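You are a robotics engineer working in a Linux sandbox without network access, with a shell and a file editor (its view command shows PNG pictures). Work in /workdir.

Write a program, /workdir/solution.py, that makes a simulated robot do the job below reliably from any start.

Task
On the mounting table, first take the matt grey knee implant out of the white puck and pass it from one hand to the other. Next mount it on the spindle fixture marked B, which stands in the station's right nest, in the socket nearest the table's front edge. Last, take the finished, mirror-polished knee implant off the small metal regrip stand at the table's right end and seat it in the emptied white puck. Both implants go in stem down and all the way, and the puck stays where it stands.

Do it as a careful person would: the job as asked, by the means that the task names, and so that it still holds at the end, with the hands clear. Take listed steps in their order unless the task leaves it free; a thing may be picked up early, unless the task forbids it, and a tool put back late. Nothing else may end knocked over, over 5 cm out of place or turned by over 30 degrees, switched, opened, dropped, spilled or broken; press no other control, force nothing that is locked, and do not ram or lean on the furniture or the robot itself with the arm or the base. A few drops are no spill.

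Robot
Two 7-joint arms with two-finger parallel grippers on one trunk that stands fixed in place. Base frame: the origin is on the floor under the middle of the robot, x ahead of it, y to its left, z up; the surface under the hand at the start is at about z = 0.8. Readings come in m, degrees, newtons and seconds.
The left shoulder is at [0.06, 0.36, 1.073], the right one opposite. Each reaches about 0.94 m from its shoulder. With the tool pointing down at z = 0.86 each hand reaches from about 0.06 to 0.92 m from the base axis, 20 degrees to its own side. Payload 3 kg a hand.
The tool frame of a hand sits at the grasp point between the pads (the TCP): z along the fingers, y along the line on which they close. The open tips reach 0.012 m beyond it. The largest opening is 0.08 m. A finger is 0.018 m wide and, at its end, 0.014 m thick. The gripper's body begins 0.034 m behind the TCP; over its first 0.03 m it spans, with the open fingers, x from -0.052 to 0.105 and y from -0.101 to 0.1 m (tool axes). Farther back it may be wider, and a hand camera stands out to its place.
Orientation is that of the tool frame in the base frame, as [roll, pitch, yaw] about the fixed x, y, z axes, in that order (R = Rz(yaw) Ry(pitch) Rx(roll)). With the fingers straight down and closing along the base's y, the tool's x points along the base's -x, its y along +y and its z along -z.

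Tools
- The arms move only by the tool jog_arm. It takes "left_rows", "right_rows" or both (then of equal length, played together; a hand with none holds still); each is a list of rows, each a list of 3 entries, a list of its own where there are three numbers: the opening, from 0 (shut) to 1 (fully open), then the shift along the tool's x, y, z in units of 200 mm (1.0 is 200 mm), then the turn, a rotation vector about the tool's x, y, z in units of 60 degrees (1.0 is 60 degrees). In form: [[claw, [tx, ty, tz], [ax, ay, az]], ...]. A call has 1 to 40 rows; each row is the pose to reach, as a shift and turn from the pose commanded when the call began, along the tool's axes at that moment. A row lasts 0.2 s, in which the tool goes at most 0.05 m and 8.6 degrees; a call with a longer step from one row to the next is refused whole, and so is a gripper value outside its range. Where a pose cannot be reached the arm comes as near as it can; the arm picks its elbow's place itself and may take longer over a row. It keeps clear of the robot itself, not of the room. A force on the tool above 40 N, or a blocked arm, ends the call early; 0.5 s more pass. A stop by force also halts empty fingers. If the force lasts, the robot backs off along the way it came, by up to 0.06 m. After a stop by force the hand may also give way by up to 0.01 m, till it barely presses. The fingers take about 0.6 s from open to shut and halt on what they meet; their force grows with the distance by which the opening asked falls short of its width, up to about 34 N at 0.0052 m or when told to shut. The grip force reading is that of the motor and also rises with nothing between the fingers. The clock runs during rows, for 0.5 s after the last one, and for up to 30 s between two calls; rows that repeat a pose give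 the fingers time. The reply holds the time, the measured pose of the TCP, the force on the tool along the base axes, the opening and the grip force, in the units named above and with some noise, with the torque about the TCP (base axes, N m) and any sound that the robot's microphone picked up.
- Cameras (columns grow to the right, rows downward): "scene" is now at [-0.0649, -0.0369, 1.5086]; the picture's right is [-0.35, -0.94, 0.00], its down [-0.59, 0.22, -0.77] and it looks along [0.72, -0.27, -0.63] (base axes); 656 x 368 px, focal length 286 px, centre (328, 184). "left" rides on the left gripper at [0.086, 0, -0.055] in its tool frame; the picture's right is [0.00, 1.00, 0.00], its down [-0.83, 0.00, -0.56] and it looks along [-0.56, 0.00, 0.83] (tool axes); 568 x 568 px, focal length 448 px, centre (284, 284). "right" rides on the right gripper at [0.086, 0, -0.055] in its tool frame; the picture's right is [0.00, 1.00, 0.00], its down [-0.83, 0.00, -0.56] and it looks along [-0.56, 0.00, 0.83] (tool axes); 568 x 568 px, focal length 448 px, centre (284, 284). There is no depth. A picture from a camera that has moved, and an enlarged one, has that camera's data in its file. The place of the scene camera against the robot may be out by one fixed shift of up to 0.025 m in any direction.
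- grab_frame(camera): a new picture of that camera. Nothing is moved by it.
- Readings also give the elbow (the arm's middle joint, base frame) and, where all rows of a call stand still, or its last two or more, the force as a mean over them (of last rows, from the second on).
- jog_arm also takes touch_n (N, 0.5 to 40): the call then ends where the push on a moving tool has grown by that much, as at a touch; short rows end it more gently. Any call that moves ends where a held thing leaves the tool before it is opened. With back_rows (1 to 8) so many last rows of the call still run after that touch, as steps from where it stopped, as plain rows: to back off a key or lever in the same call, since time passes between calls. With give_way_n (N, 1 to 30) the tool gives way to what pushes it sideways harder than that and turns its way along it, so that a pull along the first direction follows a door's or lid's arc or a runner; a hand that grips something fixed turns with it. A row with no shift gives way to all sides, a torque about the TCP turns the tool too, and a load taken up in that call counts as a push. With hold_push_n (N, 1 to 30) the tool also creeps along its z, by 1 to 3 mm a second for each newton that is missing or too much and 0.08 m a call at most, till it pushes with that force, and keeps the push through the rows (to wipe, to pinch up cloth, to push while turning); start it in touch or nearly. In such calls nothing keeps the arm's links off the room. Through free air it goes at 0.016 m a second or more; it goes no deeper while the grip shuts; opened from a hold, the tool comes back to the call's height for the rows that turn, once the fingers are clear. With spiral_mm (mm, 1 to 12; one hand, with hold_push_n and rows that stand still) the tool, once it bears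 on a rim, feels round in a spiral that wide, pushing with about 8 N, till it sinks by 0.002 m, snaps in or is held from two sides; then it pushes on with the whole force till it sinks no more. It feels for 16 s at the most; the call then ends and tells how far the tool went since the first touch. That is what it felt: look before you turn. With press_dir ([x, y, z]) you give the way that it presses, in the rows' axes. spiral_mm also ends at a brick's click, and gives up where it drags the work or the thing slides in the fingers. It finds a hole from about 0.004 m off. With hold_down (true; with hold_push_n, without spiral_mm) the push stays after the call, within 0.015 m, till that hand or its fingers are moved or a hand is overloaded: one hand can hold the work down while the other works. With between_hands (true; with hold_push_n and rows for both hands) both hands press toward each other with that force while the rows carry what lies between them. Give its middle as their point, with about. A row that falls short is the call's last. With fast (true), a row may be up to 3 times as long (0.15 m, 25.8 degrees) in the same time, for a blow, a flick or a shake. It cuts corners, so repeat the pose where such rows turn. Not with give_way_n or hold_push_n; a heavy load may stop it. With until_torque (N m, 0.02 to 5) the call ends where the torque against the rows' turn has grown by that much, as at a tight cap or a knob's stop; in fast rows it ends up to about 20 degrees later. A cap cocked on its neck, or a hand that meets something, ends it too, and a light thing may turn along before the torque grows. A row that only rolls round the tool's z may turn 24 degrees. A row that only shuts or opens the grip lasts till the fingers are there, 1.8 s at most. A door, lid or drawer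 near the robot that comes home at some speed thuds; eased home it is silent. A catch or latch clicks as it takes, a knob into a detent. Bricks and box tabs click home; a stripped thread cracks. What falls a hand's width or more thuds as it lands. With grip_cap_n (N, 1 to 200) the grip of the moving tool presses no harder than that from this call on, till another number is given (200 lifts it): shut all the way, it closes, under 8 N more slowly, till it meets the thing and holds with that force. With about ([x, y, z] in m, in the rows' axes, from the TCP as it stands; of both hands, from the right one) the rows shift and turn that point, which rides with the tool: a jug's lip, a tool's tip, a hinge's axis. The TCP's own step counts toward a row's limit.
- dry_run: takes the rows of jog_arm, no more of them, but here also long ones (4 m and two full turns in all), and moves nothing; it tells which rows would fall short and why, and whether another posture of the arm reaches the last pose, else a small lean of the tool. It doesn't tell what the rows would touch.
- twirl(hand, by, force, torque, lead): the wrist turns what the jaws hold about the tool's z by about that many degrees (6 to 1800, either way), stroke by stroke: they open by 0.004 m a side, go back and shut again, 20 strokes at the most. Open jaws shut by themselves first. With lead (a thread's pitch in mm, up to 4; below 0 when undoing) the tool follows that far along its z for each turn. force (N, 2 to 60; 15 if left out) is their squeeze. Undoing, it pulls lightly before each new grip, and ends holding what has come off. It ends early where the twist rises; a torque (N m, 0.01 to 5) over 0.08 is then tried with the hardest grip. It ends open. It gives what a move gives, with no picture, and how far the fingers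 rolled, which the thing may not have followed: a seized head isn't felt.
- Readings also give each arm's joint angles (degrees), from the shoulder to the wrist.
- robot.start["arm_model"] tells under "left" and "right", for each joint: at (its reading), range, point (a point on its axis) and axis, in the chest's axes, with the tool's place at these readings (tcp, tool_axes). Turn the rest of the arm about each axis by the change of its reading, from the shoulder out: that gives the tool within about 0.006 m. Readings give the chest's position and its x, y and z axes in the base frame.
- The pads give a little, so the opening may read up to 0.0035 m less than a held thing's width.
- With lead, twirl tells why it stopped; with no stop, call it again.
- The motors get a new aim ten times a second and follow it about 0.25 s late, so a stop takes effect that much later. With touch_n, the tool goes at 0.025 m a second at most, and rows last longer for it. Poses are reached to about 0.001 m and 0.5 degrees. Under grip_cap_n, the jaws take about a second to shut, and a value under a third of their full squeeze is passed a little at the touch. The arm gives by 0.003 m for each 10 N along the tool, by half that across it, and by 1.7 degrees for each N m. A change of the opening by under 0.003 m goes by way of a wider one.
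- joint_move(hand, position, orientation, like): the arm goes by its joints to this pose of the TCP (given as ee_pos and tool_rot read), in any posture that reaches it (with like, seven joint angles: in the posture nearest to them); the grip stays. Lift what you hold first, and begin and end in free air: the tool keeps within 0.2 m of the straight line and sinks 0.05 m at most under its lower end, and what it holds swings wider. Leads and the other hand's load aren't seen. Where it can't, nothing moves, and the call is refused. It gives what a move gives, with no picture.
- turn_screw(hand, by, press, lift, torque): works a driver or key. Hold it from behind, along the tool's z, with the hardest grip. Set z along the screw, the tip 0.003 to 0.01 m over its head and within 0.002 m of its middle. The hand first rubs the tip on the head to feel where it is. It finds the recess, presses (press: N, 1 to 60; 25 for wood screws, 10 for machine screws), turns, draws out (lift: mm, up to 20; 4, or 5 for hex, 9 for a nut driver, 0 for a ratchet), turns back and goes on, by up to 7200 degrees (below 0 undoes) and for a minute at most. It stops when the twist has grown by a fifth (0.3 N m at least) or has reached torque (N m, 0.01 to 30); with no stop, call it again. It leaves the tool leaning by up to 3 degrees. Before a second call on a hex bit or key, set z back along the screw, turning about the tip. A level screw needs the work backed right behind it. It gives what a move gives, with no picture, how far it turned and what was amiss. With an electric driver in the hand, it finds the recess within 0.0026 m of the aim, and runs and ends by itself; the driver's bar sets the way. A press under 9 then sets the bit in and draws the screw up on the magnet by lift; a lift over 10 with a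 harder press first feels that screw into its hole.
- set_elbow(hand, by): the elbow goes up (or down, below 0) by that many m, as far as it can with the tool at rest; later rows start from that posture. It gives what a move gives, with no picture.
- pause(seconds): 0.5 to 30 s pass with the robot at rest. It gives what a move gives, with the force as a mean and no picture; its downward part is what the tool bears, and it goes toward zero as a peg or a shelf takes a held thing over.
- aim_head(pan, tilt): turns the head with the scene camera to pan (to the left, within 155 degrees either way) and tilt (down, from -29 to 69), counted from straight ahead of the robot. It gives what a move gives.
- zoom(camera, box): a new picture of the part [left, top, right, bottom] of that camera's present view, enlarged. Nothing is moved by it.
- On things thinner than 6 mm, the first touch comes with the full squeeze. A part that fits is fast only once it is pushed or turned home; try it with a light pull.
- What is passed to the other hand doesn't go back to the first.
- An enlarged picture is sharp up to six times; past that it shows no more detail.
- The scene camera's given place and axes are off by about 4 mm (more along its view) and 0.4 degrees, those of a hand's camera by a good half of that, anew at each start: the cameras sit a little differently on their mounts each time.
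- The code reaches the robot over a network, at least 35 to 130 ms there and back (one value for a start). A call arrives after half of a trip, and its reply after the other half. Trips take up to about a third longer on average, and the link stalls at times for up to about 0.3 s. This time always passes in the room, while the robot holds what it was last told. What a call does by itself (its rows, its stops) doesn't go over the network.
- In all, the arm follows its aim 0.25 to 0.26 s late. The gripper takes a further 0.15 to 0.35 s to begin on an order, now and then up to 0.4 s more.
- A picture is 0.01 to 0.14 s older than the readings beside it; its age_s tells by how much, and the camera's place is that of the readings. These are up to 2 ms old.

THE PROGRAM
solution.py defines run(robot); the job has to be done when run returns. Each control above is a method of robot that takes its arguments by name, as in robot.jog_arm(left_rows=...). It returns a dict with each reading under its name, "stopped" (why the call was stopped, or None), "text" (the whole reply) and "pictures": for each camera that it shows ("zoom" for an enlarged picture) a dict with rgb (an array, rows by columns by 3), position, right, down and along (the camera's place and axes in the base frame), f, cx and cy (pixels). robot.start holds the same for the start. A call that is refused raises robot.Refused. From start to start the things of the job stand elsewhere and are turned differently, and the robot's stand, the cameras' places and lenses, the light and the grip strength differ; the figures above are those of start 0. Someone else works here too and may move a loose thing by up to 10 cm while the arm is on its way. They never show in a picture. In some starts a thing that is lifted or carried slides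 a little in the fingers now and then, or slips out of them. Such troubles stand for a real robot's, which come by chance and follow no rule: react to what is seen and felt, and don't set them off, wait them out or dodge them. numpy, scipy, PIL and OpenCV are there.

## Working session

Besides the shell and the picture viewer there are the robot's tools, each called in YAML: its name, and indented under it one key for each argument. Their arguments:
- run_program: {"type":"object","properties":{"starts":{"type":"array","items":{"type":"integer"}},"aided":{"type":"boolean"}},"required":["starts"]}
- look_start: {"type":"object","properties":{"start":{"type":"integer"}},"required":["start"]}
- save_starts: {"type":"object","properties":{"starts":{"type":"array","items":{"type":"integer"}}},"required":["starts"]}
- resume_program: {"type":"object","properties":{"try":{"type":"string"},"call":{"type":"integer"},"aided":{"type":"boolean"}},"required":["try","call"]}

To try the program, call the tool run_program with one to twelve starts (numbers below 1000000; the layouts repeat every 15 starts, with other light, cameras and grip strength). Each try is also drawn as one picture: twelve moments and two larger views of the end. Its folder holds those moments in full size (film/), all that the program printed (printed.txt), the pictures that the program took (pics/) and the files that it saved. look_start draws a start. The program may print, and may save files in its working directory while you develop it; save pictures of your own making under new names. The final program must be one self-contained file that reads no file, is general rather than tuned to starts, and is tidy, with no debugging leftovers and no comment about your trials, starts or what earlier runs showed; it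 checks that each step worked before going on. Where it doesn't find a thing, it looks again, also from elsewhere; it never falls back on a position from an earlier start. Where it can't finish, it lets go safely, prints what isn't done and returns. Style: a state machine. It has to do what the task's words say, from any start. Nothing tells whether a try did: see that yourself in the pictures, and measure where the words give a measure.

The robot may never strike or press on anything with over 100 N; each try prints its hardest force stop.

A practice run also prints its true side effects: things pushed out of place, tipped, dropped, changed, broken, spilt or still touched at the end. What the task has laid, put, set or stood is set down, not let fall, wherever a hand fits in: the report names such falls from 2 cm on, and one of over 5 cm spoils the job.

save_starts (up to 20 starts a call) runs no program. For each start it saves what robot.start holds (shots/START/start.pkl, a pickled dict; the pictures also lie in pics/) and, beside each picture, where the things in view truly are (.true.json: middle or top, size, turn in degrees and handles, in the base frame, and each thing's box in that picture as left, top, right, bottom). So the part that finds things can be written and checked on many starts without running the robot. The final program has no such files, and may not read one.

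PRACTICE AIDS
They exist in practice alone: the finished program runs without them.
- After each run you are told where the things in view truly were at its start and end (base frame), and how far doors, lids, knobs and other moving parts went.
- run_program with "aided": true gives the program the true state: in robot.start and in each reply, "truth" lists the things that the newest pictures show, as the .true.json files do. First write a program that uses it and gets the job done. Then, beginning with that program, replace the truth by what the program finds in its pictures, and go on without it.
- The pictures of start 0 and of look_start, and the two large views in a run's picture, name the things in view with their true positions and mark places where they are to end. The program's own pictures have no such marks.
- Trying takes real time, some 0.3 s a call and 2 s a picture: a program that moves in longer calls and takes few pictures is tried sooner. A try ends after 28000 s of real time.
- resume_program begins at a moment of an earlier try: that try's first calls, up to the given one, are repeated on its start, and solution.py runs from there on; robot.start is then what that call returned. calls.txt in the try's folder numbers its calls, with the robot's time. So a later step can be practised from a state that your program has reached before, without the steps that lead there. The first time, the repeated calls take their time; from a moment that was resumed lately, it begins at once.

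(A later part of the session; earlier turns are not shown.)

```bash
cd /workdir && sed -n 660,1070p solution.py
```

```text
def best_of(fits, what, least=GOOD_FIT):
    require(fits and fits[0].score > least, f"{what} was not found")
    return fits[0].pose


class Job:
    """A state machine: each state is a method that returns the next one."""

    ATTEMPTS = 4

    def __init__(self, robot):
        self.rig = Rig(robot)
        self.left, self.right = Hand(self.rig, "left"), Hand(self.rig, "right")
        self.fixture = self.socket = self.puck = self.stand = self.implant = None
        self.attempt = 0
        self.undone = ["passing the matt implant to the other hand", "mounting the matt implant on fixture B",
                       "seating the polished implant in the puck"]

    def run(self):
        # After trouble a state is tried again, unless another one is named here.
        after = {Trouble: {self.hook_matt: self.find_matt, self.hook_polished: self.find_polished,
                           self.insert_matt: self.bring_matt, self.insert_polished: self.bring_polished},
                 Lost: {self.lift_matt: self.find_matt, self.hand_over: self.find_matt,
                        self.bring_matt: self.give_up, self.insert_matt: self.check_matt,
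                        self.lift_polished: self.find_polished, self.bring_polished: self.find_polished,
                        self.insert_polished: self.check_polished}}
        failures = Counter()
        state = self.prepare
        while state:
            self.attempt = failures[state]
            try:
                state = state()
            except Trouble as trouble:
                print(f"{state.__name__}: {trouble}")
                failures[state] += 1
                if failures[state] < self.ATTEMPTS:
                    state = after[type(trouble)].get(state, state)
                else:
                    state = None if state in (self.give_up, self.finish) else self.give_up
        print("Not done: " + "; ".join(self.undone) if self.undone else "The job is done.")

    # Finding things

    def stow(self, hand):
        hand.fly(PARKING[hand.side].shifted(np.array([-0.02, 0, 0.02]) * self.attempt), TRAVEL_HEIGHT)

    def overview(self):
        """A view of the whole table, with the right hand out of the way."""
        self.stow(self.right)
        return [self.rig.look_round(*HEAD_AIMS[self.attempt])]

    def close_views(self, target, azimuths, tilt, distance, size=None):
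        """Views of a target by the right hand, from somewhat different sides at each attempt."""
        views = []
        for azimuth in azimuths:
            pose = self.right.viewpoint(target, azimuth - 9 * self.attempt, tilt, distance)
            self.right.fly(pose, 0 if views else min(self.right.pose.p[2], TRAVEL_HEIGHT))
            views.append(self.right.look(target, size) if size else self.right.look())
        return views

    def puck_views(self, puck):
        return self.close_views(puck.p + 0.03 * UP, (275, 345), 5, 0.28)

    def prepare(self):
        for hand in (self.left, self.right):
            self.stow(hand)
            hand.calibrate()
        return self.find_fixture

    def find_fixture(self):
        views = self.overview()
        fits = search(STATION, views, *STATION_AREA, 0.012, rise=0.005, spin=3)
        # A fit that is one nest off must not gain from having its empty half outside the picture.
        fits = ranked(Fit(fit.pose, fit.score * views[0].share_of(STATION, fit.pose)) for fit in fits)
        rough = best_of(fits, "the station")
        rivals = [fit.score for fit in fits if np.linalg.norm(fit.pose.p - rough.p) > 0.1]
        require(fits[0].score > 1.15 * max(rivals, default=0), "the station's two nests can't be told apart")
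        views = self.close_views(rough.place(SOCKETS[0]), (205, 252), 30, 0.32, 0.24)
        fits = search(FIXTURE, views, rough.p, 0.05, 0.003, range(-60, 60, 8), rise=0.004, spin=4)
        self.fixture = best_of(fits, "fixture B")
        self.socket = upright(min(self.fixture.place(SOCKETS), key=lambda p: p[0]))
        return self.ready_left

    def find_matt(self):
        fits = search(FULL_PUCK, self.overview(), *PUCK_AREA, 0.008, ALL_YAWS[::3], rise=0.005, spin=15)
        rough = best_of(fits, "the puck with the matt implant")
        views = self.puck_views(rough)
        self.puck = best_of(search(PUCK, views, rough.p, 0.13, 0.004, rise=0.004), "the puck")
        fits = search(IMPLANT, views, self.puck.p, 0.006, 0.003, ALL_YAWS, rise=0.002, spin=8,
                      screens=[(PUCK, self.puck)])
        self.implant = best_of(fits, "the matt implant")
        return self.hook_matt

    def find_polished(self):
        fits = search(STAND, self.overview(), *STAND_AREA, 0.008, rise=0.005, spin=3)
        rough = best_of(fits, "the regrip stand")
        views = self.close_views(rough.p + 0.02 * UP, (215, 160, 105), 15, 0.26)
        fits = search(STAND, views, rough.p, 0.05, 0.004, rise=0.004, spin=3)
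        self.stand = best_of(fits, "the regrip stand", FAINT_FIT)
        fits = search(IMPLANT, views, self.stand.place([-0.02, 0, 0]), 0.06, 0.003, ALL_YAWS,
                      rise=0.003, spin=8, screens=[(STAND, self.stand)], keep=10)
        self.implant = best_of(fits, "the polished implant")
        return self.hook_polished

    # Picking up with the right hand

    def hook(self, holder, what):
        """Close the pads under the implant's top plate, so that it hangs on them."""
        hand = self.right

        def across(height):
            return Pose(self.implant.place(HOOK_ENTRY * UP) + height * UP, tool_axes(self.implant.yaw + side))

        def measure(doubt):
            self.implant = confirm(IMPLANT, [hand.look()], [self.implant], (doubt, doubt, 0.5), (1, 1, doubt),
                                   what, [holder], CLOSE_FIT)

        # The camera is on the notch's side if the wrist allows.
        side = 90
        if abs(hand.winding(across(0)) - 180) > 152:
            side = -90
        hand.opening = HOOK_WIDE
        hand.fly(across(0.06), self.implant.p[2] + 0.19)
        measure(3)
        try:
            hand.follow([across(0.04)])
            require(hand.follow([across(0)], 0.005, touch=5), f"the fingers touched something on the way to {what}")
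            measure(2)
            hand.centre(across(0))
            hand.grip(HOOK_LOOSE)
            hand.shift(0.01 * UP, 0.003)
            hand.grip(0.0, HOOK_FORCE)
            require(36 * MM < hand.gap < 52 * MM, f"the fingers did not close round {what}")
        except Trouble:
            hand.grip(HOOK_WIDE)
            hand.shift(0.07 * UP)
            raise
        hand.load = hand.pose.inverse() @ upright(hand.pose.p - HOOK_HANG * UP, self.implant.yaw)

    def hanging(self, view, what, screens=()):
        """Measure how the implant hangs in the right hand."""
        hand = self.right
        implant = confirm(IMPLANT, [view], hand.held_poses(what), (1, 2, 2), (5, 1.5, 2), what, screens)
        hand.load = hand.pose.inverse() @ implant
        return implant

    def lift(self, holder, what):
        """Draw the stem out of its holder, and see that the implant has come along."""
        hand = self.right
        hand.shift((self.implant.p[2] + 0.118 + 0.01 * self.attempt - hand.pose.p[2]) * UP, 0.01)
        self.hanging(hand.look(), what, [holder])

    def hook_matt(self):
        self.hook((PUCK, self.puck), "the matt implant")
        return self.lift_matt

    def lift_matt(self):
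        self.lift((PUCK, self.puck), "the matt implant")
        return self.hand_over

    def hook_polished(self):
        self.hook((STAND, self.stand), "the polished implant")
        return self.lift_polished

    def lift_polished(self):
        self.lift((STAND, self.stand), "the polished implant")
        return self.bring_polished

    # Letting a stem into a socket

    def feed(self, hand, measure, over):
        """Get the stem's tip in; over(height) is the hand's pose for the tip over the socket's floor.

        The arm's scatter is about as large as the stem's play, and a push on the rim would lever the
        implant over. So the tip comes down very lightly, and at a touch it is lifted and aimed anew.
        """
        for n in range(14):
            aside = 0.12 * MM * n * heading(137 * n)
            hand.follow([over(SOCKET_DEPTH + 6 * MM)], 0.01)
            measure()
            way = [over(SOCKET_DEPTH + height * MM).shifted(aside) for height in (3.5, -4.5)]
            if hand.follow(way, 0.5 * MM, touch=1.5):
                return
        hand.shift(0.015 * UP, 0.01)
        raise Trouble("the stem does not find the socket")

    def seated(self, holder):
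        """Poses that the implant may have taken in a holder after it was let go."""
        return [upright(holder.p, self.implant.yaw + by) for by in (0, -15, 15)]

    # Passing the matt implant on and mounting it

    @property
    def front(self):
        """The azimuth from which the left hand comes to the socket."""
        return float(np.clip(172 + 120 * self.socket.p[1], 160, 185))

    def stem_pose(self, tip, back=0.0):
        return Pose(tip + STEM_HOLD * UP + (2 * MM + back) * heading(self.front), tool_axes(self.front, STEM_TILT))

    @property
    def meeting(self):
        """Where the stem's tip is at the handover."""
        return self.socket.p + 0.17 * heading(self.front)

    @property
    def offer(self):
        return Pose(self.meeting + HOOK_HANG * UP, tool_axes(self.front + 180))

    @property
    def waiting(self):
        return self.stem_pose(self.meeting + 0.06 * heading(self.front - 90), back=0.09)

    def ready_left(self):
        """The left arm swings into its posture while nothing is near it."""
        self.stow(self.right)
        self.left.repose(self.waiting, LEVEL_POSTURE)
        return self.find_matt

    def hand_over(self):
        right = self.right
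        if gap_between(right.pose, self.offer)[0] > 0.01:
            right.fly(self.offer.shifted([0, -0.18, 0]), self.offer.p[2])
            right.follow([self.offer])
        self.take_stem(self.hanging(right.look(), "the matt implant"))
        right.release()
        del self.undone[0]
        return self.clear_right

    def take_stem(self, implant):
        hand = self.left
        tip = implant.place(STEM_HOLD * UP) - STEM_HOLD * UP
        try:
            hand.opening = 0.04
            hand.follow([self.stem_pose(tip, back=0.09), self.stem_pose(tip, back=0.045)])
            require(hand.follow([self.stem_pose(tip)], 0.005, touch=4), "the left fingers touched something")
            hand.centre(self.stem_pose(tip))
            hand.grip(0.0)
            require(8 * MM < hand.gap < 15 * MM, "the left fingers did not close on the stem")
        except Trouble:
            hand.grip(0.04)
            hand.follow([self.stem_pose(tip, back=0.09)])
            raise
        hand.load = hand.pose.inverse() @ implant

    def clear_right(self):
        self.right.follow([self.offer.shifted(0.055 * UP)], 0.02)
        self.right.follow([self.offer.shifted([-0.02, -0.2, 0.08])])
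        return self.watch_socket

    def watch_socket(self):
        """The right hand turns, then leans out to see the socket from the side."""
        hand, azimuth = self.right, self.front + 84 - 6 * self.attempt
        hand.fly(Pose(self.offer.p + [-0.02, -0.2, 0.08], tool_axes(azimuth)))
        hand.follow([hand.viewpoint(self.socket.p + 0.04 * UP, azimuth, 37, 0.3)])
        return self.bring_matt

    def see_matt(self, guesses, shift, spin):
        """Measure the matt implant and the socket in the same views of both hands' cameras."""
        views = [self.left.look(), self.right.look(guesses[0].p + 0.025 * UP, 0.16)]
        fingers = [(FINGERS, self.left.pose)] if self.left.holding else []
        implant = confirm(IMPLANT, views, guesses, shift, spin, "the matt implant",
                          [(FIXTURE, self.fixture)] + fingers)
        self.socket = confirm(SOCKET, views, [self.socket], (1, 1, 0.7), (0, 0, 0), "the socket",
                              [(IMPLANT, implant)] + fingers, FAINT_FIT)
        return implant

    def see_held_matt(self):
        hand = self.left
        implant = self.implant = self.see_matt(hand.held_poses("the matt implant"), (2, 4, 4), (6, 1.5, 5))
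        hand.load = hand.pose.inverse() @ implant
        return implant

    def over_socket(self, height, back=0.0):
        return self.left.carrying(self.socket.p + height * UP + back * heading(self.front), self.front, (75, 92))

    def bring_matt(self):
        hand = self.left
        near = self.over_socket(SOCKET_DEPTH + 16 * MM, back=0.01)
        hand.follow([Pose(np.r_[hand.pose.p[:2], near.p[2]], hand.pose.R), near], 0.03)
        self.see_held_matt()
        return self.insert_matt

    def insert_matt(self):
        """The stem goes in until the fingers are just over the rim, and slides down the rest."""
        hand = self.left
        self.feed(hand, self.see_held_matt, self.over_socket)
        free_length = (hand.pose.p - hand.pose.place(hand.load.p))[2] - 12 * MM
        hand.follow([self.over_socket(max(SOCKET_DEPTH - free_length, 2 * MM))], 0.003, touch=6)
        miss = self.see_held_matt().p - self.socket.p
        require(np.hypot(*miss[:2]) < 3 * MM and miss[2] < SOCKET_DEPTH - 7 * MM, "the stem did not enter the socket")
        hand.release()
        return self.check_matt

    def see_mounted_matt(self):
        self.left.follow([self.stem_pose(self.socket.p + 0.01 * UP, back=0.07 + 0.01 * self.attempt)], 0.015)
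        return self.see_matt(self.seated(self.socket), (2, 2, 4), (3, 3, 6))

    def straighten(self):
        """The socket's play lets the implant lean to its heavy side; the shut fingers tip it back."""
        hand, level = self.left, self.socket.p + (Shell.AXIS - STEM_HOLD) * UP
        before, against = (self.stem_pose(level, back) for back in (46 * MM, 34 * MM))
        hand.grip(0.0)
        hand.follow([before], 0.01)
        hand.follow([against], 0.5 * MM, touch=1.5)
        hand.follow([before], 0.5 * MM)
        hand.release()

    def check_matt(self):
        implant = self.see_mounted_matt()
        if implant.lean > 2.5:
            self.straighten()
            implant = self.see_mounted_matt()
        require(np.linalg.norm(implant.p - self.socket.p) < 3 * MM, "the matt implant is not all the way in")
        del self.undone[0]
        return self.clear_left

    def clear_left(self):
        self.left.follow([self.stem_pose(self.meeting), self.waiting])
        return self.find_polished

    # Seating the polished implant

    def over_puck(self, height):
        return self.right.carrying(self.puck.p + height * UP, 120, (-20, 20))

    def see_held_polished(self):
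        view = self.right.look()
        implant = self.implant = self.hanging(view, "the polished implant", [(PUCK, self.puck)])
        self.puck = confirm(PUCK, [view], [self.puck], (3, 3, 2), (0, 0, 0), "the puck", [(IMPLANT, implant)])
        return implant

    def bring_polished(self):
        hand = self.right
        aside = ((0, 0), (0.08, 0), (0, -0.06), (0, 0.06))[self.attempt]
        lookout = self.over_puck(0.17).shifted([*aside, 0])
        hand.fly(lookout, TRAVEL_HEIGHT if hand.pose.p[2] > lookout.p[2] + 0.02 else lookout.p[2])
        view = hand.look()
        screens = [(IMPLANT, self.hanging(view, "the polished implant"))]
        self.puck = best_of(search(PUCK, [view], self.puck.p, 0.13, 0.004, screens=screens), "the puck")
        hand.follow([self.over_puck(0.1), self.over_puck(SOCKET_DEPTH + 15 * MM)], 0.03)
        return self.insert_polished

    def insert_polished(self):
        hand = self.right
        self.feed(hand, self.see_held_polished, self.over_puck)
        for _ in range(4):
            hand.follow([self.over_puck(-2 * MM)], 1.5 * MM, touch=2.5)
            miss = self.see_held_polished().p - self.puck.p
            require(np.hypot(*miss[:2]) < 4 * MM and miss[2] < SOCKET_DEPTH - 3 * MM, "the stem did not enter the puck")
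            if miss[2] < 3 * MM:
                break
        hand.release()
        return self.check_polished

    def check_polished(self):
        self.right.follow([Pose(self.puck.p + 0.14 * UP, self.right.pose.R)], 0.015)
        views = self.puck_views(self.puck)
        fits = search(PUCK, views, self.puck.p, 0.13, 0.004, rise=0.004, screens=[(IMPLANT, self.implant)])
        self.puck = best_of(fits, "the puck")
        implant = confirm(IMPLANT, views, self.seated(self.puck), (2, 2, 4), (3, 3, 6),
                          "the polished implant", [(PUCK, self.puck)])
        require(np.linalg.norm(implant.p - self.puck.p) < 3 * MM, "the polished implant is not all the way in")
        del self.undone[0]
        return self.finish

    # Ending

    def finish(self):
        self.stow(self.right)

    def give_up(self):
        """Lay what a hand still holds on the table, and get clear."""
        left, right = self.left, self.right
        if left.holding or not right.holding:
            right.release()
            self.stow(right)
        if left.pose.lean < 120:
            left.shift(0.03 * UP if left.holding else 0.05 * heading(self.front))
            left.follow([self.waiting])
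        if left.holding:
            self.lay_down_left()
        if right.holding:
            self.lay_down_right()

    @property
    def bare_table(self):
        """A place at the station's front right corner, where an implant has room to roll."""
        return np.r_[self.socket.p[:2] + [-0.27, -0.13], self.puck.p[2] - 0.02]

    def lay_down_left(self):
        """The implant comes down on its stem's tip, leaning away from the table's edge."""
        hand, above = self.left, Pose(self.bare_table + 0.08 * UP, tool_axes(self.front, 50))
        hand.follow([above])
        hand.shift(-0.06 * UP, 0.003, touch=10)
        hand.release()
        hand.follow([above, self.waiting])

    def lay_down_right(self):
        """The hanging implant is tipped over its stem's tip, onto its back."""
        hand, spot, axes = self.right, self.bare_table, tool_axes(270)
        hand.fly(Pose(spot + 0.1 * UP, axes), 1.1)
        back = (hand.pose @ hand.load).yaw - 90
        arc = [Pose(spot + HOOK_HANG * heading(back, elevation), axes) for elevation in range(90, 25, -10)]
        hand.follow(arc, 0.004, touch=10)
        hand.release()
        self.stow(hand)


def run(robot):
    Job(robot).run()
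```

run_program:
  starts: [2000,2001,2002,2003,2004,2005,2006,2007,2008,2009,2010,2011]
  aided: false

```text
start 2000: the program ran to its end; ended at 236 s after 106 calls; force stops 0; side effects: none; picture: runs/039_start2000/film.png
truly, at the start (base frame, m): matt knee implant middle [0.505, -0.3, 0.859], turned -90.0 degrees; fixture B socket 1 top [0.845, -0.01, 1.03], turned -110.0 degrees; polished knee implant middle [0.695, -0.65, 1.029], turned -30.0 degrees; white puck socket top [0.505, -0.3, 0.82], turned -90.0 degrees; spindle fixture middle [0.9, -0.01, 1.19], turned -90.0 degrees
truly, at the end (base frame, m): matt knee implant middle [0.845, -0.01, 1.069], turned -100.0 degrees; fixture B socket 1 top [0.845, -0.01, 1.03], turned -110.0 degrees; polished knee implant middle [0.506, -0.302, 0.859], turned 30.0 degrees; white puck socket top [0.505, -0.3, 0.82], turned -90.0 degrees; catch tray middle [0.67, -0.02, 0.807], turned -90.0 degrees; right turning nest middle [0.9, -0.01, 0.959], turned to -0.0 degrees (shut 0.0, open 360.0); spindle fixture middle [0.9, -0.01, 1.19], turned -90.0 degrees; left turning nest middle [0.9, 0.31, 0.959], turned to 0.0 degrees (shut 0.0, open 360.0); spindle fixture middle [0.9, 0.31, 1.19], turned -90.0 degrees; middle table drawer middle [0.62, 0.257, 0.665], slid to 0.0 (shut 0.0, open 0.38)
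truly, parts that move: right turning nest turns from 0 (shut) to 360 (open) degrees: -0 at the start, -0 to -0 on the way, -0 at the end; left turning nest turns from 0 (shut) to 360 (open) degrees: 0 at the start, 0 to 0 on the way, 0 at the end; middle table drawer slides from 0 (shut) to 380 (open) mm: 0 at the start, 0 to 0 on the way, 0 at the end; right table drawer slides from 0 (shut) to 380 (open) mm: 0 at the start, 0 to 0 on the way, 0 at the end
The job is done.

start 2001: the program ran to its end; ended at 216 s after 97 calls; force stops 0; side effects: none; picture: runs/039_start2001/film.png
truly, at the start (base frame, m): matt knee implant middle [0.552, -0.25, 0.859], turned -90.0 degrees; fixture B socket 1 top [0.745, 0.04, 1.03], turned -110.0 degrees; polished knee implant middle [0.595, -0.6, 1.029], turned -30.0 degrees; white puck socket top [0.552, -0.25, 0.82], turned -90.0 degrees; spindle fixture middle [0.8, 0.04, 1.19], turned -90.0 degrees
truly, at the end (base frame, m): matt knee implant middle [0.743, 0.04, 1.069], turned -92.0 degrees; fixture B socket 1 top [0.745, 0.04, 1.03], turned -110.0 degrees; polished knee implant middle [0.552, -0.251, 0.859], turned 30.0 degrees; white puck socket top [0.552, -0.25, 0.82], turned -90.0 degrees; right turning nest middle [0.8, 0.04, 0.959], turned to -0.0 degrees (shut 0.0, open 360.0); catch tray middle [0.717, 0.03, 0.807], turned -90.0 degrees; spindle fixture middle [0.8, 0.04, 1.19], turned -90.0 degrees; left turning nest middle [0.8, 0.36, 0.959], turned to 0.0 degrees (shut 0.0, open 360.0); catch tray middle [0.717, 0.35, 0.807], turned -90.0 degrees; spindle fixture middle [0.8, 0.36, 1.19], turned -90.0 degrees; middle table drawer middle [0.52, 0.307, 0.665], slid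 to 0.0 (shut 0.0, open 0.38); carrier puck middle [0.552, -0.25, 0.823], turned -90.0 degrees
truly, parts that move: right turning nest turns from 0 (shut) to 360 (open) degrees: -0 at the start, -0 to -0 on the way, -0 at the end; left turning nest turns from 0 (shut) to 360 (open) degrees: 0 at the start, 0 to 0 on the way, 0 at the end; middle table drawer slides from 0 (shut) to 380 (open) mm: 0 at the start, 0 to 0 on the way, 0 at the end; right table drawer slides from 0 (shut) to 380 (open) mm: 0 at the start, 0 to 0 on the way, 0 at the end
The job is done.

start 2002: the program ran to its end; ended at 229 s after 103 calls; force stops 0; side effects: none; picture: runs/039_start2002/film.png
truly, at the start (base frame, m): matt knee implant middle [0.536, -0.25, 0.859], turned -90.0 degrees; fixture B socket 1 top [0.845, 0.04, 1.03], turned -110.0 degrees; polished knee implant middle [0.695, -0.6, 1.029], turned -30.0 degrees; white puck socket top [0.536, -0.25, 0.82], turned -90.0 degrees; spindle fixture middle [0.9, 0.04, 1.19], turned -90.0 degrees
truly, at the end (base frame, m): matt knee implant middle [0.845, 0.04, 1.069], turned -93.0 degrees; fixture B socket 1 top [0.845, 0.04, 1.03], turned -110.0 degrees; polished knee implant middle [0.537, -0.25, 0.859], turned 30.0 degrees; white puck socket top [0.537, -0.25, 0.82], turned -90.0 degrees; catch tray middle [0.701, 0.03, 0.807], turned -90.0 degrees; right turning nest middle [0.9, 0.04, 0.959], turned to -0.0 degrees (shut 0.0, open 360.0); spindle fixture middle [0.9, 0.04, 1.19], turned -90.0 degrees; catch tray middle [0.701, 0.35, 0.807], turned -90.0 degrees; left turning nest middle [0.9, 0.36, 0.959], turned to 0.0 degrees (shut 0.0, open 360.0); spindle fixture middle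 [0.9, 0.36, 1.19], turned -90.0 degrees; middle table drawer middle [0.62, 0.307, 0.665], slid to 0.0 (shut 0.0, open 0.38); carrier puck middle [0.537, -0.25, 0.823], turned -90.0 degrees
truly, parts that move: right turning nest turns from 0 (shut) to 360 (open) degrees: -0 at the start, -0 to -0 on the way, -0 at the end; left turning nest turns from 0 (shut) to 360 (open) degrees: 0 at the start, 0 to 0 on the way, 0 at the end; middle table drawer slides from 0 (shut) to 380 (open) mm: 0 at the start, 0 to 0 on the way, 0 at the end; right table drawer slides from 0 (shut) to 380 (open) mm: 0 at the start, 0 to 0 on the way, 0 at the end
The job is done.

start 2003: the program ran to its end; ended at 241 s after 108 calls; force stops 0; side effects: none; picture: runs/039_start2003/film.png
truly, at the start (base frame, m): matt knee implant middle [0.428, -0.35, 0.859], turned -90.0 degrees; fixture B socket 1 top [0.745, -0.06, 1.03], turned -110.0 degrees; polished knee implant middle [0.595, -0.7, 1.029], turned -30.0 degrees; white puck socket top [0.428, -0.35, 0.82], turned -90.0 degrees
truly, at the end (base frame, m): matt knee implant middle [0.745, -0.06, 1.069], turned -106.0 degrees; fixture B socket 1 top [0.745, -0.06, 1.03], turned -110.0 degrees; polished knee implant middle [0.428, -0.349, 0.859], turned 30.0 degrees; white puck socket top [0.428, -0.35, 0.82], turned -90.0 degrees; catch tray middle [0.593, -0.07, 0.807], turned -90.0 degrees; right turning nest middle [0.8, -0.06, 0.959], turned to 0.0 degrees (shut 0.0, open 360.0); spindle fixture middle [0.8, -0.06, 1.19], turned -90.0 degrees; left turning nest middle [0.8, 0.26, 0.959], turned to 0.0 degrees (shut 0.0, open 360.0); spindle fixture middle [0.8, 0.26, 1.19], turned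 -90.0 degrees; middle table drawer middle [0.52, 0.207, 0.665], slid to 0.0 (shut 0.0, open 0.38)
truly, parts that move: right turning nest turns from 0 (shut) to 360 (open) degrees: -0 at the start, -0 to -0 on the way, 0 at the end; left turning nest turns from 0 (shut) to 360 (open) degrees: 0 at the start, 0 to 0 on the way, 0 at the end; middle table drawer slides from 0 (shut) to 380 (open) mm: 0 at the start, 0 to 0 on the way, 0 at the end; right table drawer slides from 0 (shut) to 380 (open) mm: 0 at the start, 0 to 0 on the way, 0 at the end
The job is done.

start 2004: the program ran to its end; ended at 234 s after 104 calls; force stops 0; side effects: none; picture: runs/039_start2004/film.png
truly, at the start (base frame, m): matt knee implant middle [0.411, -0.3, 0.859], turned -90.0 degrees; fixture B socket 1 top [0.745, -0.01, 1.03], turned -110.0 degrees; polished knee implant middle [0.578, -0.666, 1.029], turned 133.0 degrees; white puck socket top [0.411, -0.3, 0.82], turned -90.0 degrees; spindle fixture middle [0.8, -0.01, 1.19], turned -90.0 degrees
truly, at the end (base frame, m): matt knee implant middle [0.746, -0.01, 1.069], turned -98.0 degrees; fixture B socket 1 top [0.745, -0.01, 1.03], turned -110.0 degrees; polished knee implant middle [0.411, -0.3, 0.859], turned 30.0 degrees; white puck socket top [0.411, -0.3, 0.82], turned -90.0 degrees; catch tray middle [0.576, -0.02, 0.807], turned -90.0 degrees; right turning nest middle [0.8, -0.01, 0.959], turned to 0.0 degrees (shut 0.0, open 360.0); spindle fixture middle [0.8, -0.01, 1.19], turned -90.0 degrees; left turning nest middle [0.8, 0.31, 0.959], turned to 0.0 degrees (shut 0.0, open 360.0); spindle fixture middle [0.8, 0.31, 1.19], turned -90.0 degrees; middle table drawer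 middle [0.52, 0.257, 0.665], slid to 0.0 (shut 0.0, open 0.38)
truly, parts that move: right turning nest turns from 0 (shut) to 360 (open) degrees: -0 at the start, -0 to -0 on the way, 0 at the end; left turning nest turns from 0 (shut) to 360 (open) degrees: 0 at the start, 0 to 0 on the way, 0 at the end; middle table drawer slides from 0 (shut) to 380 (open) mm: 0 at the start, 0 to 0 on the way, 0 at the end; right table drawer slides from 0 (shut) to 380 (open) mm: 0 at the start, 0 to 0 on the way, 0 at the end
The job is done.

start 2005: the program ran to its end; ended at 241 s after 109 calls; force stops 0; side effects: none; picture: runs/039_start2005/film.png
truly, at the start (base frame, m): matt knee implant middle [0.593, -0.25, 0.859], turned -90.0 degrees; fixture B socket 1 top [0.795, 0.04, 1.03], turned -110.0 degrees; polished knee implant middle [0.645, -0.6, 1.029], turned -30.0 degrees; white puck socket top [0.593, -0.25, 0.82], turned -90.0 degrees
truly, at the end (base frame, m): matt knee implant middle [0.795, 0.04, 1.069], turned -91.0 degrees; fixture B socket 1 top [0.795, 0.04, 1.03], turned -110.0 degrees; polished knee implant middle [0.594, -0.25, 0.859], turned 30.0 degrees; white puck socket top [0.593, -0.25, 0.82], turned -90.0 degrees; right turning nest middle [0.85, 0.04, 0.959], turned to -0.0 degrees (shut 0.0, open 360.0); catch tray middle [0.758, 0.03, 0.807], turned -90.0 degrees; spindle fixture middle [0.85, 0.04, 1.19], turned -90.0 degrees; left turning nest middle [0.85, 0.36, 0.959], turned to 0.0 degrees (shut 0.0, open 360.0); catch tray middle [0.758, 0.35, 0.807], turned -90.0 degrees; spindle fixture middle [0.85, 0.36, 1.19], turned -90.0 degrees; middle table drawer middle [0.57, 0.307, 0.665], slid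 to 0.0 (shut 0.0, open 0.38); carrier puck middle [0.593, -0.25, 0.823], turned -90.0 degrees
truly, parts that move: right turning nest turns from 0 (shut) to 360 (open) degrees: -0 at the start, -0 to -0 on the way, -0 at the end; left turning nest turns from 0 (shut) to 360 (open) degrees: 0 at the start, 0 to 0 on the way, 0 at the end; middle table drawer slides from 0 (shut) to 380 (open) mm: 0 at the start, 0 to 0 on the way, 0 at the end; right table drawer slides from 0 (shut) to 380 (open) mm: 0 at the start, 0 to 0 on the way, 0 at the end
The job is done.

start 2006: the program ran to its end; ended at 226 s after 102 calls; force stops 0; side effects: none; picture: runs/039_start2006/film.png
truly, at the start (base frame, m): matt knee implant middle [0.454, -0.3, 0.859], turned -90.0 degrees; fixture B socket 1 top [0.795, -0.01, 1.03], turned -110.0 degrees; polished knee implant middle [0.645, -0.65, 1.029], turned -30.0 degrees; white puck socket top [0.454, -0.3, 0.82], turned -90.0 degrees
truly, at the end (base frame, m): matt knee implant middle [0.796, -0.01, 1.069], turned -98.0 degrees; fixture B socket 1 top [0.795, -0.01, 1.03], turned -110.0 degrees; polished knee implant middle [0.454, -0.3, 0.859], turned 30.0 degrees; white puck socket top [0.454, -0.3, 0.82], turned -90.0 degrees; catch tray middle [0.619, -0.02, 0.807], turned -90.0 degrees; right turning nest middle [0.85, -0.01, 0.959], turned to 0.0 degrees (shut 0.0, open 360.0); spindle fixture middle [0.85, -0.01, 1.19], turned -90.0 degrees; left turning nest middle [0.85, 0.31, 0.959], turned to 0.0 degrees (shut 0.0, open 360.0); spindle fixture middle [0.85, 0.31, 1.19], turned -90.0 degrees; middle table drawer middle [0.57, 0.257, 0.665], slid to 0.0 (shut 0.0, open 0.38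)
truly, parts that move: right turning nest turns from 0 (shut) to 360 (open) degrees: -0 at the start, -0 to -0 on the way, 0 at the end; left turning nest turns from 0 (shut) to 360 (open) degrees: 0 at the start, 0 to 0 on the way, 0 at the end; middle table drawer slides from 0 (shut) to 380 (open) mm: 0 at the start, 0 to 0 on the way, 0 at the end; right table drawer slides from 0 (shut) to 380 (open) mm: 0 at the start, 0 to 0 on the way, 0 at the end
The job is done.

start 2007: the program ran to its end; ended at 259 s after 116 calls; force stops 0; side effects: none; picture: runs/039_start2007/film.png
truly, at the start (base frame, m): matt knee implant middle [0.422, -0.3, 0.859], turned -90.0 degrees; fixture B socket 1 top [0.745, -0.01, 1.03], turned -110.0 degrees; polished knee implant middle [0.595, -0.65, 1.029], turned -30.0 degrees; white puck socket top [0.422, -0.3, 0.82], turned -90.0 degrees; spindle fixture middle [0.8, -0.01, 1.19], turned -90.0 degrees
truly, at the end (base frame, m): matt knee implant middle [0.746, -0.01, 1.069], turned -100.0 degrees; fixture B socket 1 top [0.745, -0.01, 1.03], turned -110.0 degrees; polished knee implant middle [0.422, -0.3, 0.859], turned 30.0 degrees; white puck socket top [0.422, -0.3, 0.82], turned -90.0 degrees; catch tray middle [0.587, -0.02, 0.807], turned -90.0 degrees; right turning nest middle [0.8, -0.01, 0.959], turned to -0.0 degrees (shut 0.0, open 360.0); spindle fixture middle [0.8, -0.01, 1.19], turned -90.0 degrees; left turning nest middle [0.8, 0.31, 0.959], turned to 0.0 degrees (shut 0.0, open 360.0); spindle fixture middle [0.8, 0.31, 1.19], turned -90.0 degrees; middle table drawer middle [0.52, 0.257, 0.665], slid to 0.0 (shut 0.0, open 0.38)
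truly, parts that move: right turning nest turns from 0 (shut) to 360 (open) degrees: -0 at the start, -0 to -0 on the way, -0 at the end; left turning nest turns from 0 (shut) to 360 (open) degrees: 0 at the start, 0 to 0 on the way, 0 at the end; middle table drawer slides from 0 (shut) to 380 (open) mm: 0 at the start, 0 to 0 on the way, 0 at the end; right table drawer slides from 0 (shut) to 380 (open) mm: 0 at the start, 0 to 0 on the way, 0 at the end
The job is done.

start 2008: the program ran to its end; ended at 219 s after 100 calls; force stops 0; side effects: none; picture: runs/039_start2008/film.png
truly, at the start (base frame, m): matt knee implant middle [0.56, -0.3, 0.859], turned -90.0 degrees; fixture B socket 1 top [0.845, -0.01, 1.03], turned -110.0 degrees; polished knee implant middle [0.695, -0.65, 1.029], turned -30.0 degrees; white puck socket top [0.56, -0.3, 0.82], turned -90.0 degrees; spindle fixture middle [0.9, -0.01, 1.19], turned -90.0 degrees; right turning nest middle [0.9, -0.01, 0.959], turned to -0.0 degrees (shut 0.0, open 360.0)
truly, at the end (base frame, m): matt knee implant middle [0.843, -0.009, 1.069], turned -99.0 degrees; fixture B socket 1 top [0.845, -0.01, 1.03], turned -110.0 degrees; polished knee implant middle [0.56, -0.3, 0.859], turned 30.0 degrees; white puck socket top [0.56, -0.3, 0.82], turned -90.0 degrees; catch tray middle [0.725, -0.02, 0.807], turned -90.0 degrees; right turning nest middle [0.9, -0.01, 0.959], turned to 0.0 degrees (shut 0.0, open 360.0); catch tray middle [0.725, 0.3, 0.807], turned -90.0 degrees; spindle fixture middle [0.9, -0.01, 1.19], turned -90.0 degrees; left turning nest middle [0.9, 0.31, 0.959], turned to 0.0 degrees (shut 0.0, open 360.0); spindle fixture middle [0.9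, 0.31, 1.19], turned -90.0 degrees; middle table drawer middle [0.62, 0.257, 0.665], slid to 0.0 (shut 0.0, open 0.38)
truly, parts that move: right turning nest turns from 0 (shut) to 360 (open) degrees: -0 at the start, -0 to -0 on the way, 0 at the end; left turning nest turns from 0 (shut) to 360 (open) degrees: 0 at the start, 0 to 0 on the way, 0 at the end; middle table drawer slides from 0 (shut) to 380 (open) mm: 0 at the start, 0 to 0 on the way, 0 at the end; right table drawer slides from 0 (shut) to 380 (open) mm: 0 at the start, 0 to 0 on the way, 0 at the end
The job is done.

start 2009: the program ran to its end; ended at 221 s after 103 calls; force stops 0; side effects: none; picture: runs/039_start2009/film.png
truly, at the start (base frame, m): matt knee implant middle [0.454, -0.3, 0.859], turned -90.0 degrees; fixture B socket 1 top [0.745, -0.01, 1.03], turned -110.0 degrees; polished knee implant middle [0.595, -0.65, 1.029], turned -30.0 degrees; white puck socket top [0.454, -0.3, 0.82], turned -90.0 degrees; spindle fixture middle [0.8, -0.01, 1.19], turned -90.0 degrees; right turning nest middle [0.8, -0.01, 0.959], turned to -0.0 degrees (shut 0.0, open 360.0); spindle fixture middle [0.8, 0.31, 1.19], turned -90.0 degrees; catch tray middle [0.619, -0.02, 0.807], turned -90.0 degrees
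truly, at the end (base frame, m): matt knee implant middle [0.746, -0.01, 1.069], turned -99.0 degrees; fixture B socket 1 top [0.745, -0.01, 1.03], turned -110.0 degrees; polished knee implant middle [0.454, -0.301, 0.859], turned 30.0 degrees; white puck socket top [0.454, -0.3, 0.82], turned -90.0 degrees; catch tray middle [0.619, -0.02, 0.807], turned -90.0 degrees; right turning nest middle [0.8, -0.01, 0.959], turned to 0.0 degrees (shut 0.0, open 360.0); catch tray middle [0.619, 0.3, 0.807], turned -90.0 degrees; spindle fixture middle [0.8, -0.01, 1.19], turned -90.0 degrees; left turning nest middle [0.8, 0.31, 0.959], turned to 0.0 degrees (shut 0.0, open 360.0); spindle fixture middle [0.8, 0.31, 1.19], turned -90.0 degrees; middle table drawer middle [0.52, 0.257, 0.665], slid to 0.0 (shut 0.0, open 0.38)
truly, parts that move: right turning nest turns from 0 (shut) to 360 (open) degrees: -0 at the start, -0 to -0 on the way, 0 at the end; left turning nest turns from 0 (shut) to 360 (open) degrees: 0 at the start, 0 to 0 on the way, 0 at the end; middle table drawer slides from 0 (shut) to 380 (open) mm: 0 at the start, 0 to 0 on the way, 0 at the end; right table drawer slides from 0 (shut) to 380 (open) mm: 0 at the start, 0 to 0 on the way, 0 at the end
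The job is done.

start 2010: the program ran to its end; ended at 243 s after 110 calls; force stops 0; side effects: none; picture: runs/039_start2010/film.png
truly, at the start (base frame, m): matt knee implant middle [0.53, -0.3, 0.859], turned -90.0 degrees; fixture B socket 1 top [0.845, -0.01, 1.03], turned -110.0 degrees; polished knee implant middle [0.695, -0.65, 1.029], turned -30.0 degrees; white puck socket top [0.53, -0.3, 0.82], turned -90.0 degrees
truly, at the end (base frame, m): matt knee implant middle [0.843, -0.009, 1.069], turned -97.0 degrees; fixture B socket 1 top [0.845, -0.01, 1.03], turned -110.0 degrees; polished knee implant middle [0.53, -0.301, 0.859], turned 30.0 degrees; white puck socket top [0.53, -0.301, 0.82], turned -90.0 degrees; catch tray middle [0.695, -0.02, 0.807], turned -90.0 degrees; right turning nest middle [0.9, -0.01, 0.959], turned to 0.0 degrees (shut 0.0, open 360.0); spindle fixture middle [0.9, -0.01, 1.19], turned -90.0 degrees; left turning nest middle [0.9, 0.31, 0.959], turned to 0.0 degrees (shut 0.0, open 360.0); spindle fixture middle [0.9, 0.31, 1.19], turned -90.0 degrees; middle table drawer middle [0.62, 0.257, 0.665], slid to 0.0 (shut 0.0, open 0.38)
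truly, parts that move: right turning nest turns from 0 (shut) to 360 (open) degrees: -0 at the start, -0 to -0 on the way, 0 at the end; left turning nest turns from 0 (shut) to 360 (open) degrees: 0 at the start, 0 to 0 on the way, 0 at the end; middle table drawer slides from 0 (shut) to 380 (open) mm: 0 at the start, 0 to 0 on the way, 0 at the end; right table drawer slides from 0 (shut) to 380 (open) mm: 0 at the start, 0 to 0 on the way, 0 at the end
The job is done.

start 2011: the program ran to its end; ended at 242 s after 107 calls; force stops 0; side effects: none; picture: runs/039_start2011/film.png
truly, at the start (base frame, m): matt knee implant middle [0.465, -0.3, 0.859], turned -90.0 degrees; fixture B socket 1 top [0.795, -0.01, 1.03], turned -110.0 degrees; polished knee implant middle [0.645, -0.65, 1.029], turned -30.0 degrees; white puck socket top [0.465, -0.3, 0.82], turned -90.0 degrees
truly, at the end (base frame, m): matt knee implant middle [0.796, -0.01, 1.069], turned -100.0 degrees; fixture B socket 1 top [0.795, -0.01, 1.03], turned -110.0 degrees; polished knee implant middle [0.466, -0.302, 0.859], turned 30.0 degrees; white puck socket top [0.465, -0.3, 0.82], turned -90.0 degrees; catch tray middle [0.63, -0.02, 0.807], turned -90.0 degrees; right turning nest middle [0.85, -0.01, 0.959], turned to -0.0 degrees (shut 0.0, open 360.0); spindle fixture middle [0.85, -0.01, 1.19], turned -90.0 degrees; left turning nest middle [0.85, 0.31, 0.959], turned to 0.0 degrees (shut 0.0, open 360.0); spindle fixture middle [0.85, 0.31, 1.19], turned -90.0 degrees; middle table drawer middle [0.57, 0.257, 0.665], slid to 0.0 (shut 0.0, open 0.38)
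truly, parts that move: right turning nest turns from 0 (shut) to 360 (open) degrees: -0 at the start, -0 to -0 on the way, -0 at the end; left turning nest turns from 0 (shut) to 360 (open) degrees: 0 at the start, 0 to 0 on the way, 0 at the end; middle table drawer slides from 0 (shut) to 380 (open) mm: 0 at the start, 0 to 0 on the way, 0 at the end; right table drawer slides from 0 (shut) to 380 (open) mm: 0 at the start, 0 to 0 on the way, 0 at the end
The job is done.
```

View /workdir/runs/039_start2008/film.png

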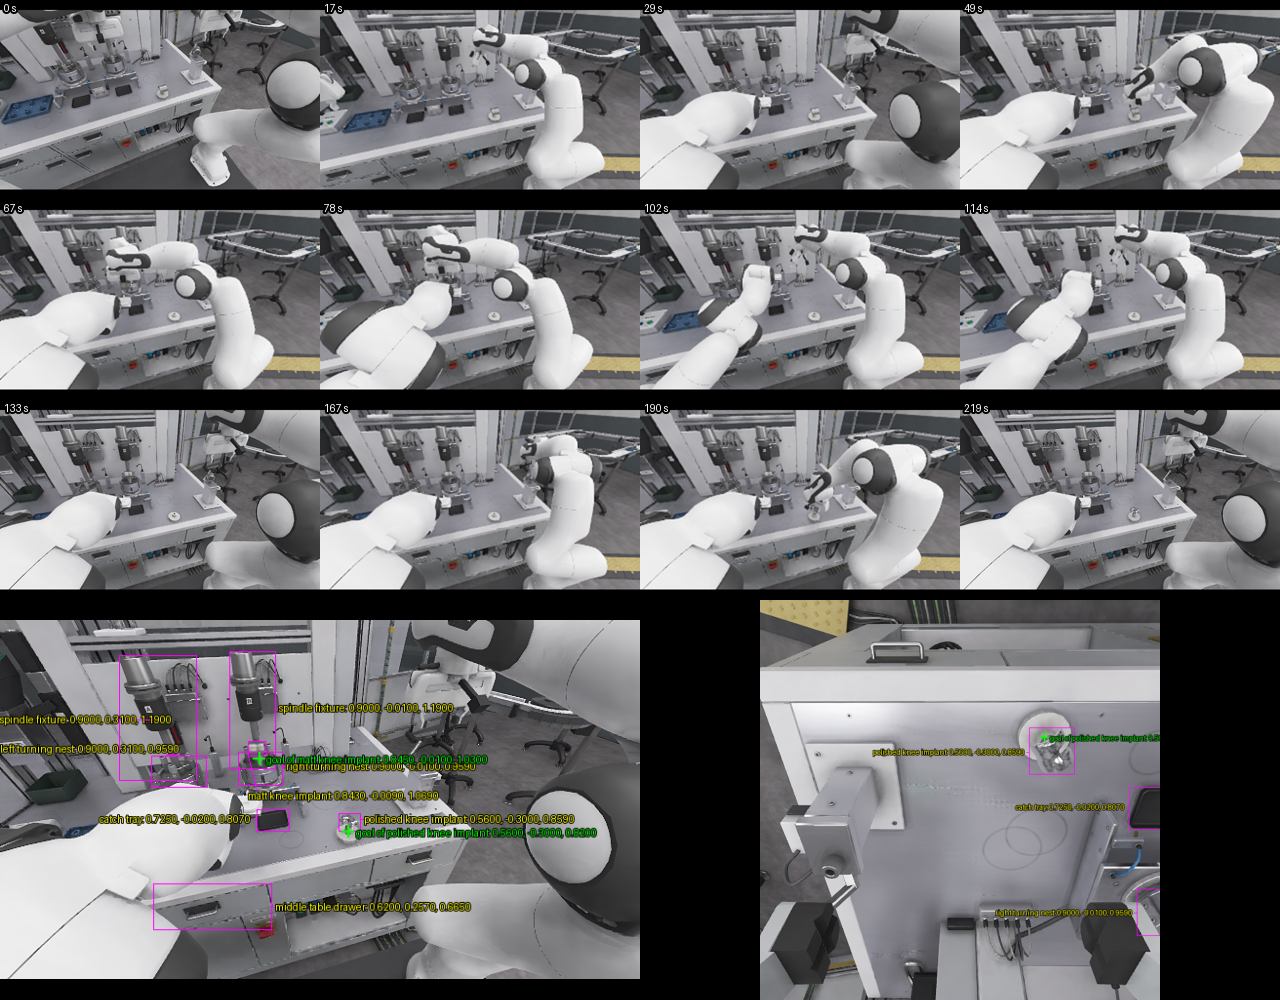

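```bash
cd /workdir && for d in runs/039_*; do echo $d: $(cat $d/printed.txt | tr '\n' '|') touches=$(grep -ci 'touch' $d/calls.txt); done; ls runs/039_start2007; sed -n 1,130p runs/039_start2007/calls.txt | cut -c1-170
```

```text
runs/039_start2000: The job is done.| touches=0
runs/039_start2001: The job is done.| touches=0
runs/039_start2002: The job is done.| touches=0
runs/039_start2003: The job is done.| touches=0
runs/039_start2004: The job is done.| touches=0
runs/039_start2005: The job is done.| touches=0
runs/039_start2006: The job is done.| touches=0
runs/039_start2007: The job is done.| touches=0
runs/039_start2008: The job is done.| touches=0
runs/039_start2009: The job is done.| touches=0
runs/039_start2010: The job is done.| touches=0
runs/039_start2011: The job is done.| touches=0
calls.txt
film
film.png
pics
printed.txt
solution.py
1 4.1 s jog_arm
2 4.2 s grab_frame
3 6.5 s jog_arm
4 6.6 s grab_frame
5 8.5 s jog_arm
6 9.6 s aim_head
7 9.6 s grab_frame
8 13.9 s jog_arm
9 14.0 s zoom
10 16.9 s jog_arm
11 17.0 s zoom
12 23.0 s jog_arm
13 28.2 s joint_move
14 29.4 s jog_arm
15 31.0 s jog_arm
16 32.1 s aim_head
17 32.2 s grab_frame
18 39.7 s jog_arm
19 39.7 s grab_frame
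20 43.2 s jog_arm
21 43.3 s grab_frame
22 49.5 s jog_arm
23 49.6 s grab_frame
24 51.3 s jog_arm
25 53.9 s jog_arm
26 53.9 s grab_frame
27 55.5 s jog_arm
28 56.7 s jog_arm
29 58.5 s jog_arm
30 59.9 s jog_arm
31 62.1 s jog_arm
32 62.2 s grab_frame
33 66.2 s jog_arm
34 68.1 s jog_arm
35 68.2 s grab_frame
36 70.9 s jog_arm
37 73.9 s jog_arm
38 75.1 s jog_arm
39 76.8 s jog_arm
40 78.2 s jog_arm
41 79.8 s jog_arm
42 82.0 s jog_arm
43 86.1 s jog_arm
44 88.3 s jog_arm
45 90.9 s jog_arm
46 91.0 s grab_frame
47 91.1 s zoom
48 95.5 s jog_arm
49 95.6 s grab_frame
50 95.8 s zoom
51 103.5 s jog_arm
52 104.7 s jog_arm
53 104.8 s grab_frame
54 104.9 s zoom
55 112.4 s jog_arm
56 113.6 s jog_arm
57 113.7 s grab_frame
58 113.8 s zoom
59 121.9 s jog_arm
60 123.3 s jog_arm
61 123.4 s grab_frame
62 123.5 s zoom
63 132.5 s jog_arm
64 134.3 s jog_arm
65 134.3 s grab_frame
66 134.4 s zoom
67 138.2 s jog_arm
68 140.2 s jog_arm
69 140.2 s grab_frame
70 140.4 s zoom
71 143.7 s jog_arm
72 145.3 s jog_arm
73 149.6 s jog_arm
74 154.2 s jog_arm
75 155.6 s jog_arm
76 157.0 s jog_arm
77 157.1 s grab_frame
78 157.2 s zoom
79 161.2 s jog_arm
80 165.0 s jog_arm
81 166.1 s aim_head
82 166.1 s grab_frame
83 170.0 s jog_arm
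84 170.0 s grab_frame
85 173.1 s jog_arm
86 173.2 s grab_frame
87 176.2 s jog_arm
88 176.3 s grab_frame
89 189.4 s jog_arm
90 189.4 s grab_frame
91 191.1 s jog_arm
92 193.9 s jog_arm
93 193.9 s grab_frame
94 196.9 s jog_arm
95 199.4 s jog_arm
96 202.4 s jog_arm
97 205.4 s jog_arm
98 205.4 s grab_frame
99 210.9 s jog_arm
100 211.0 s grab_frame
101 214.8 s jog_arm
102 216.0 s jog_arm
103 216.0 s grab_frame
104 222.6 s jog_arm
105 223.7 s jog_arm
106 223.8 s grab_frame
107 230.9 s jog_arm
108 235.0 s jog_arm
109 235.0 s grab_frame
110 237.6 s jog_arm
111 239.8 s jog_arm
112 245.9 s jog_arm
113 246.0 s grab_frame
114 249.5 s jog_arm
115 249.5 s grab_frame
116 259.4 s jog_arm
```

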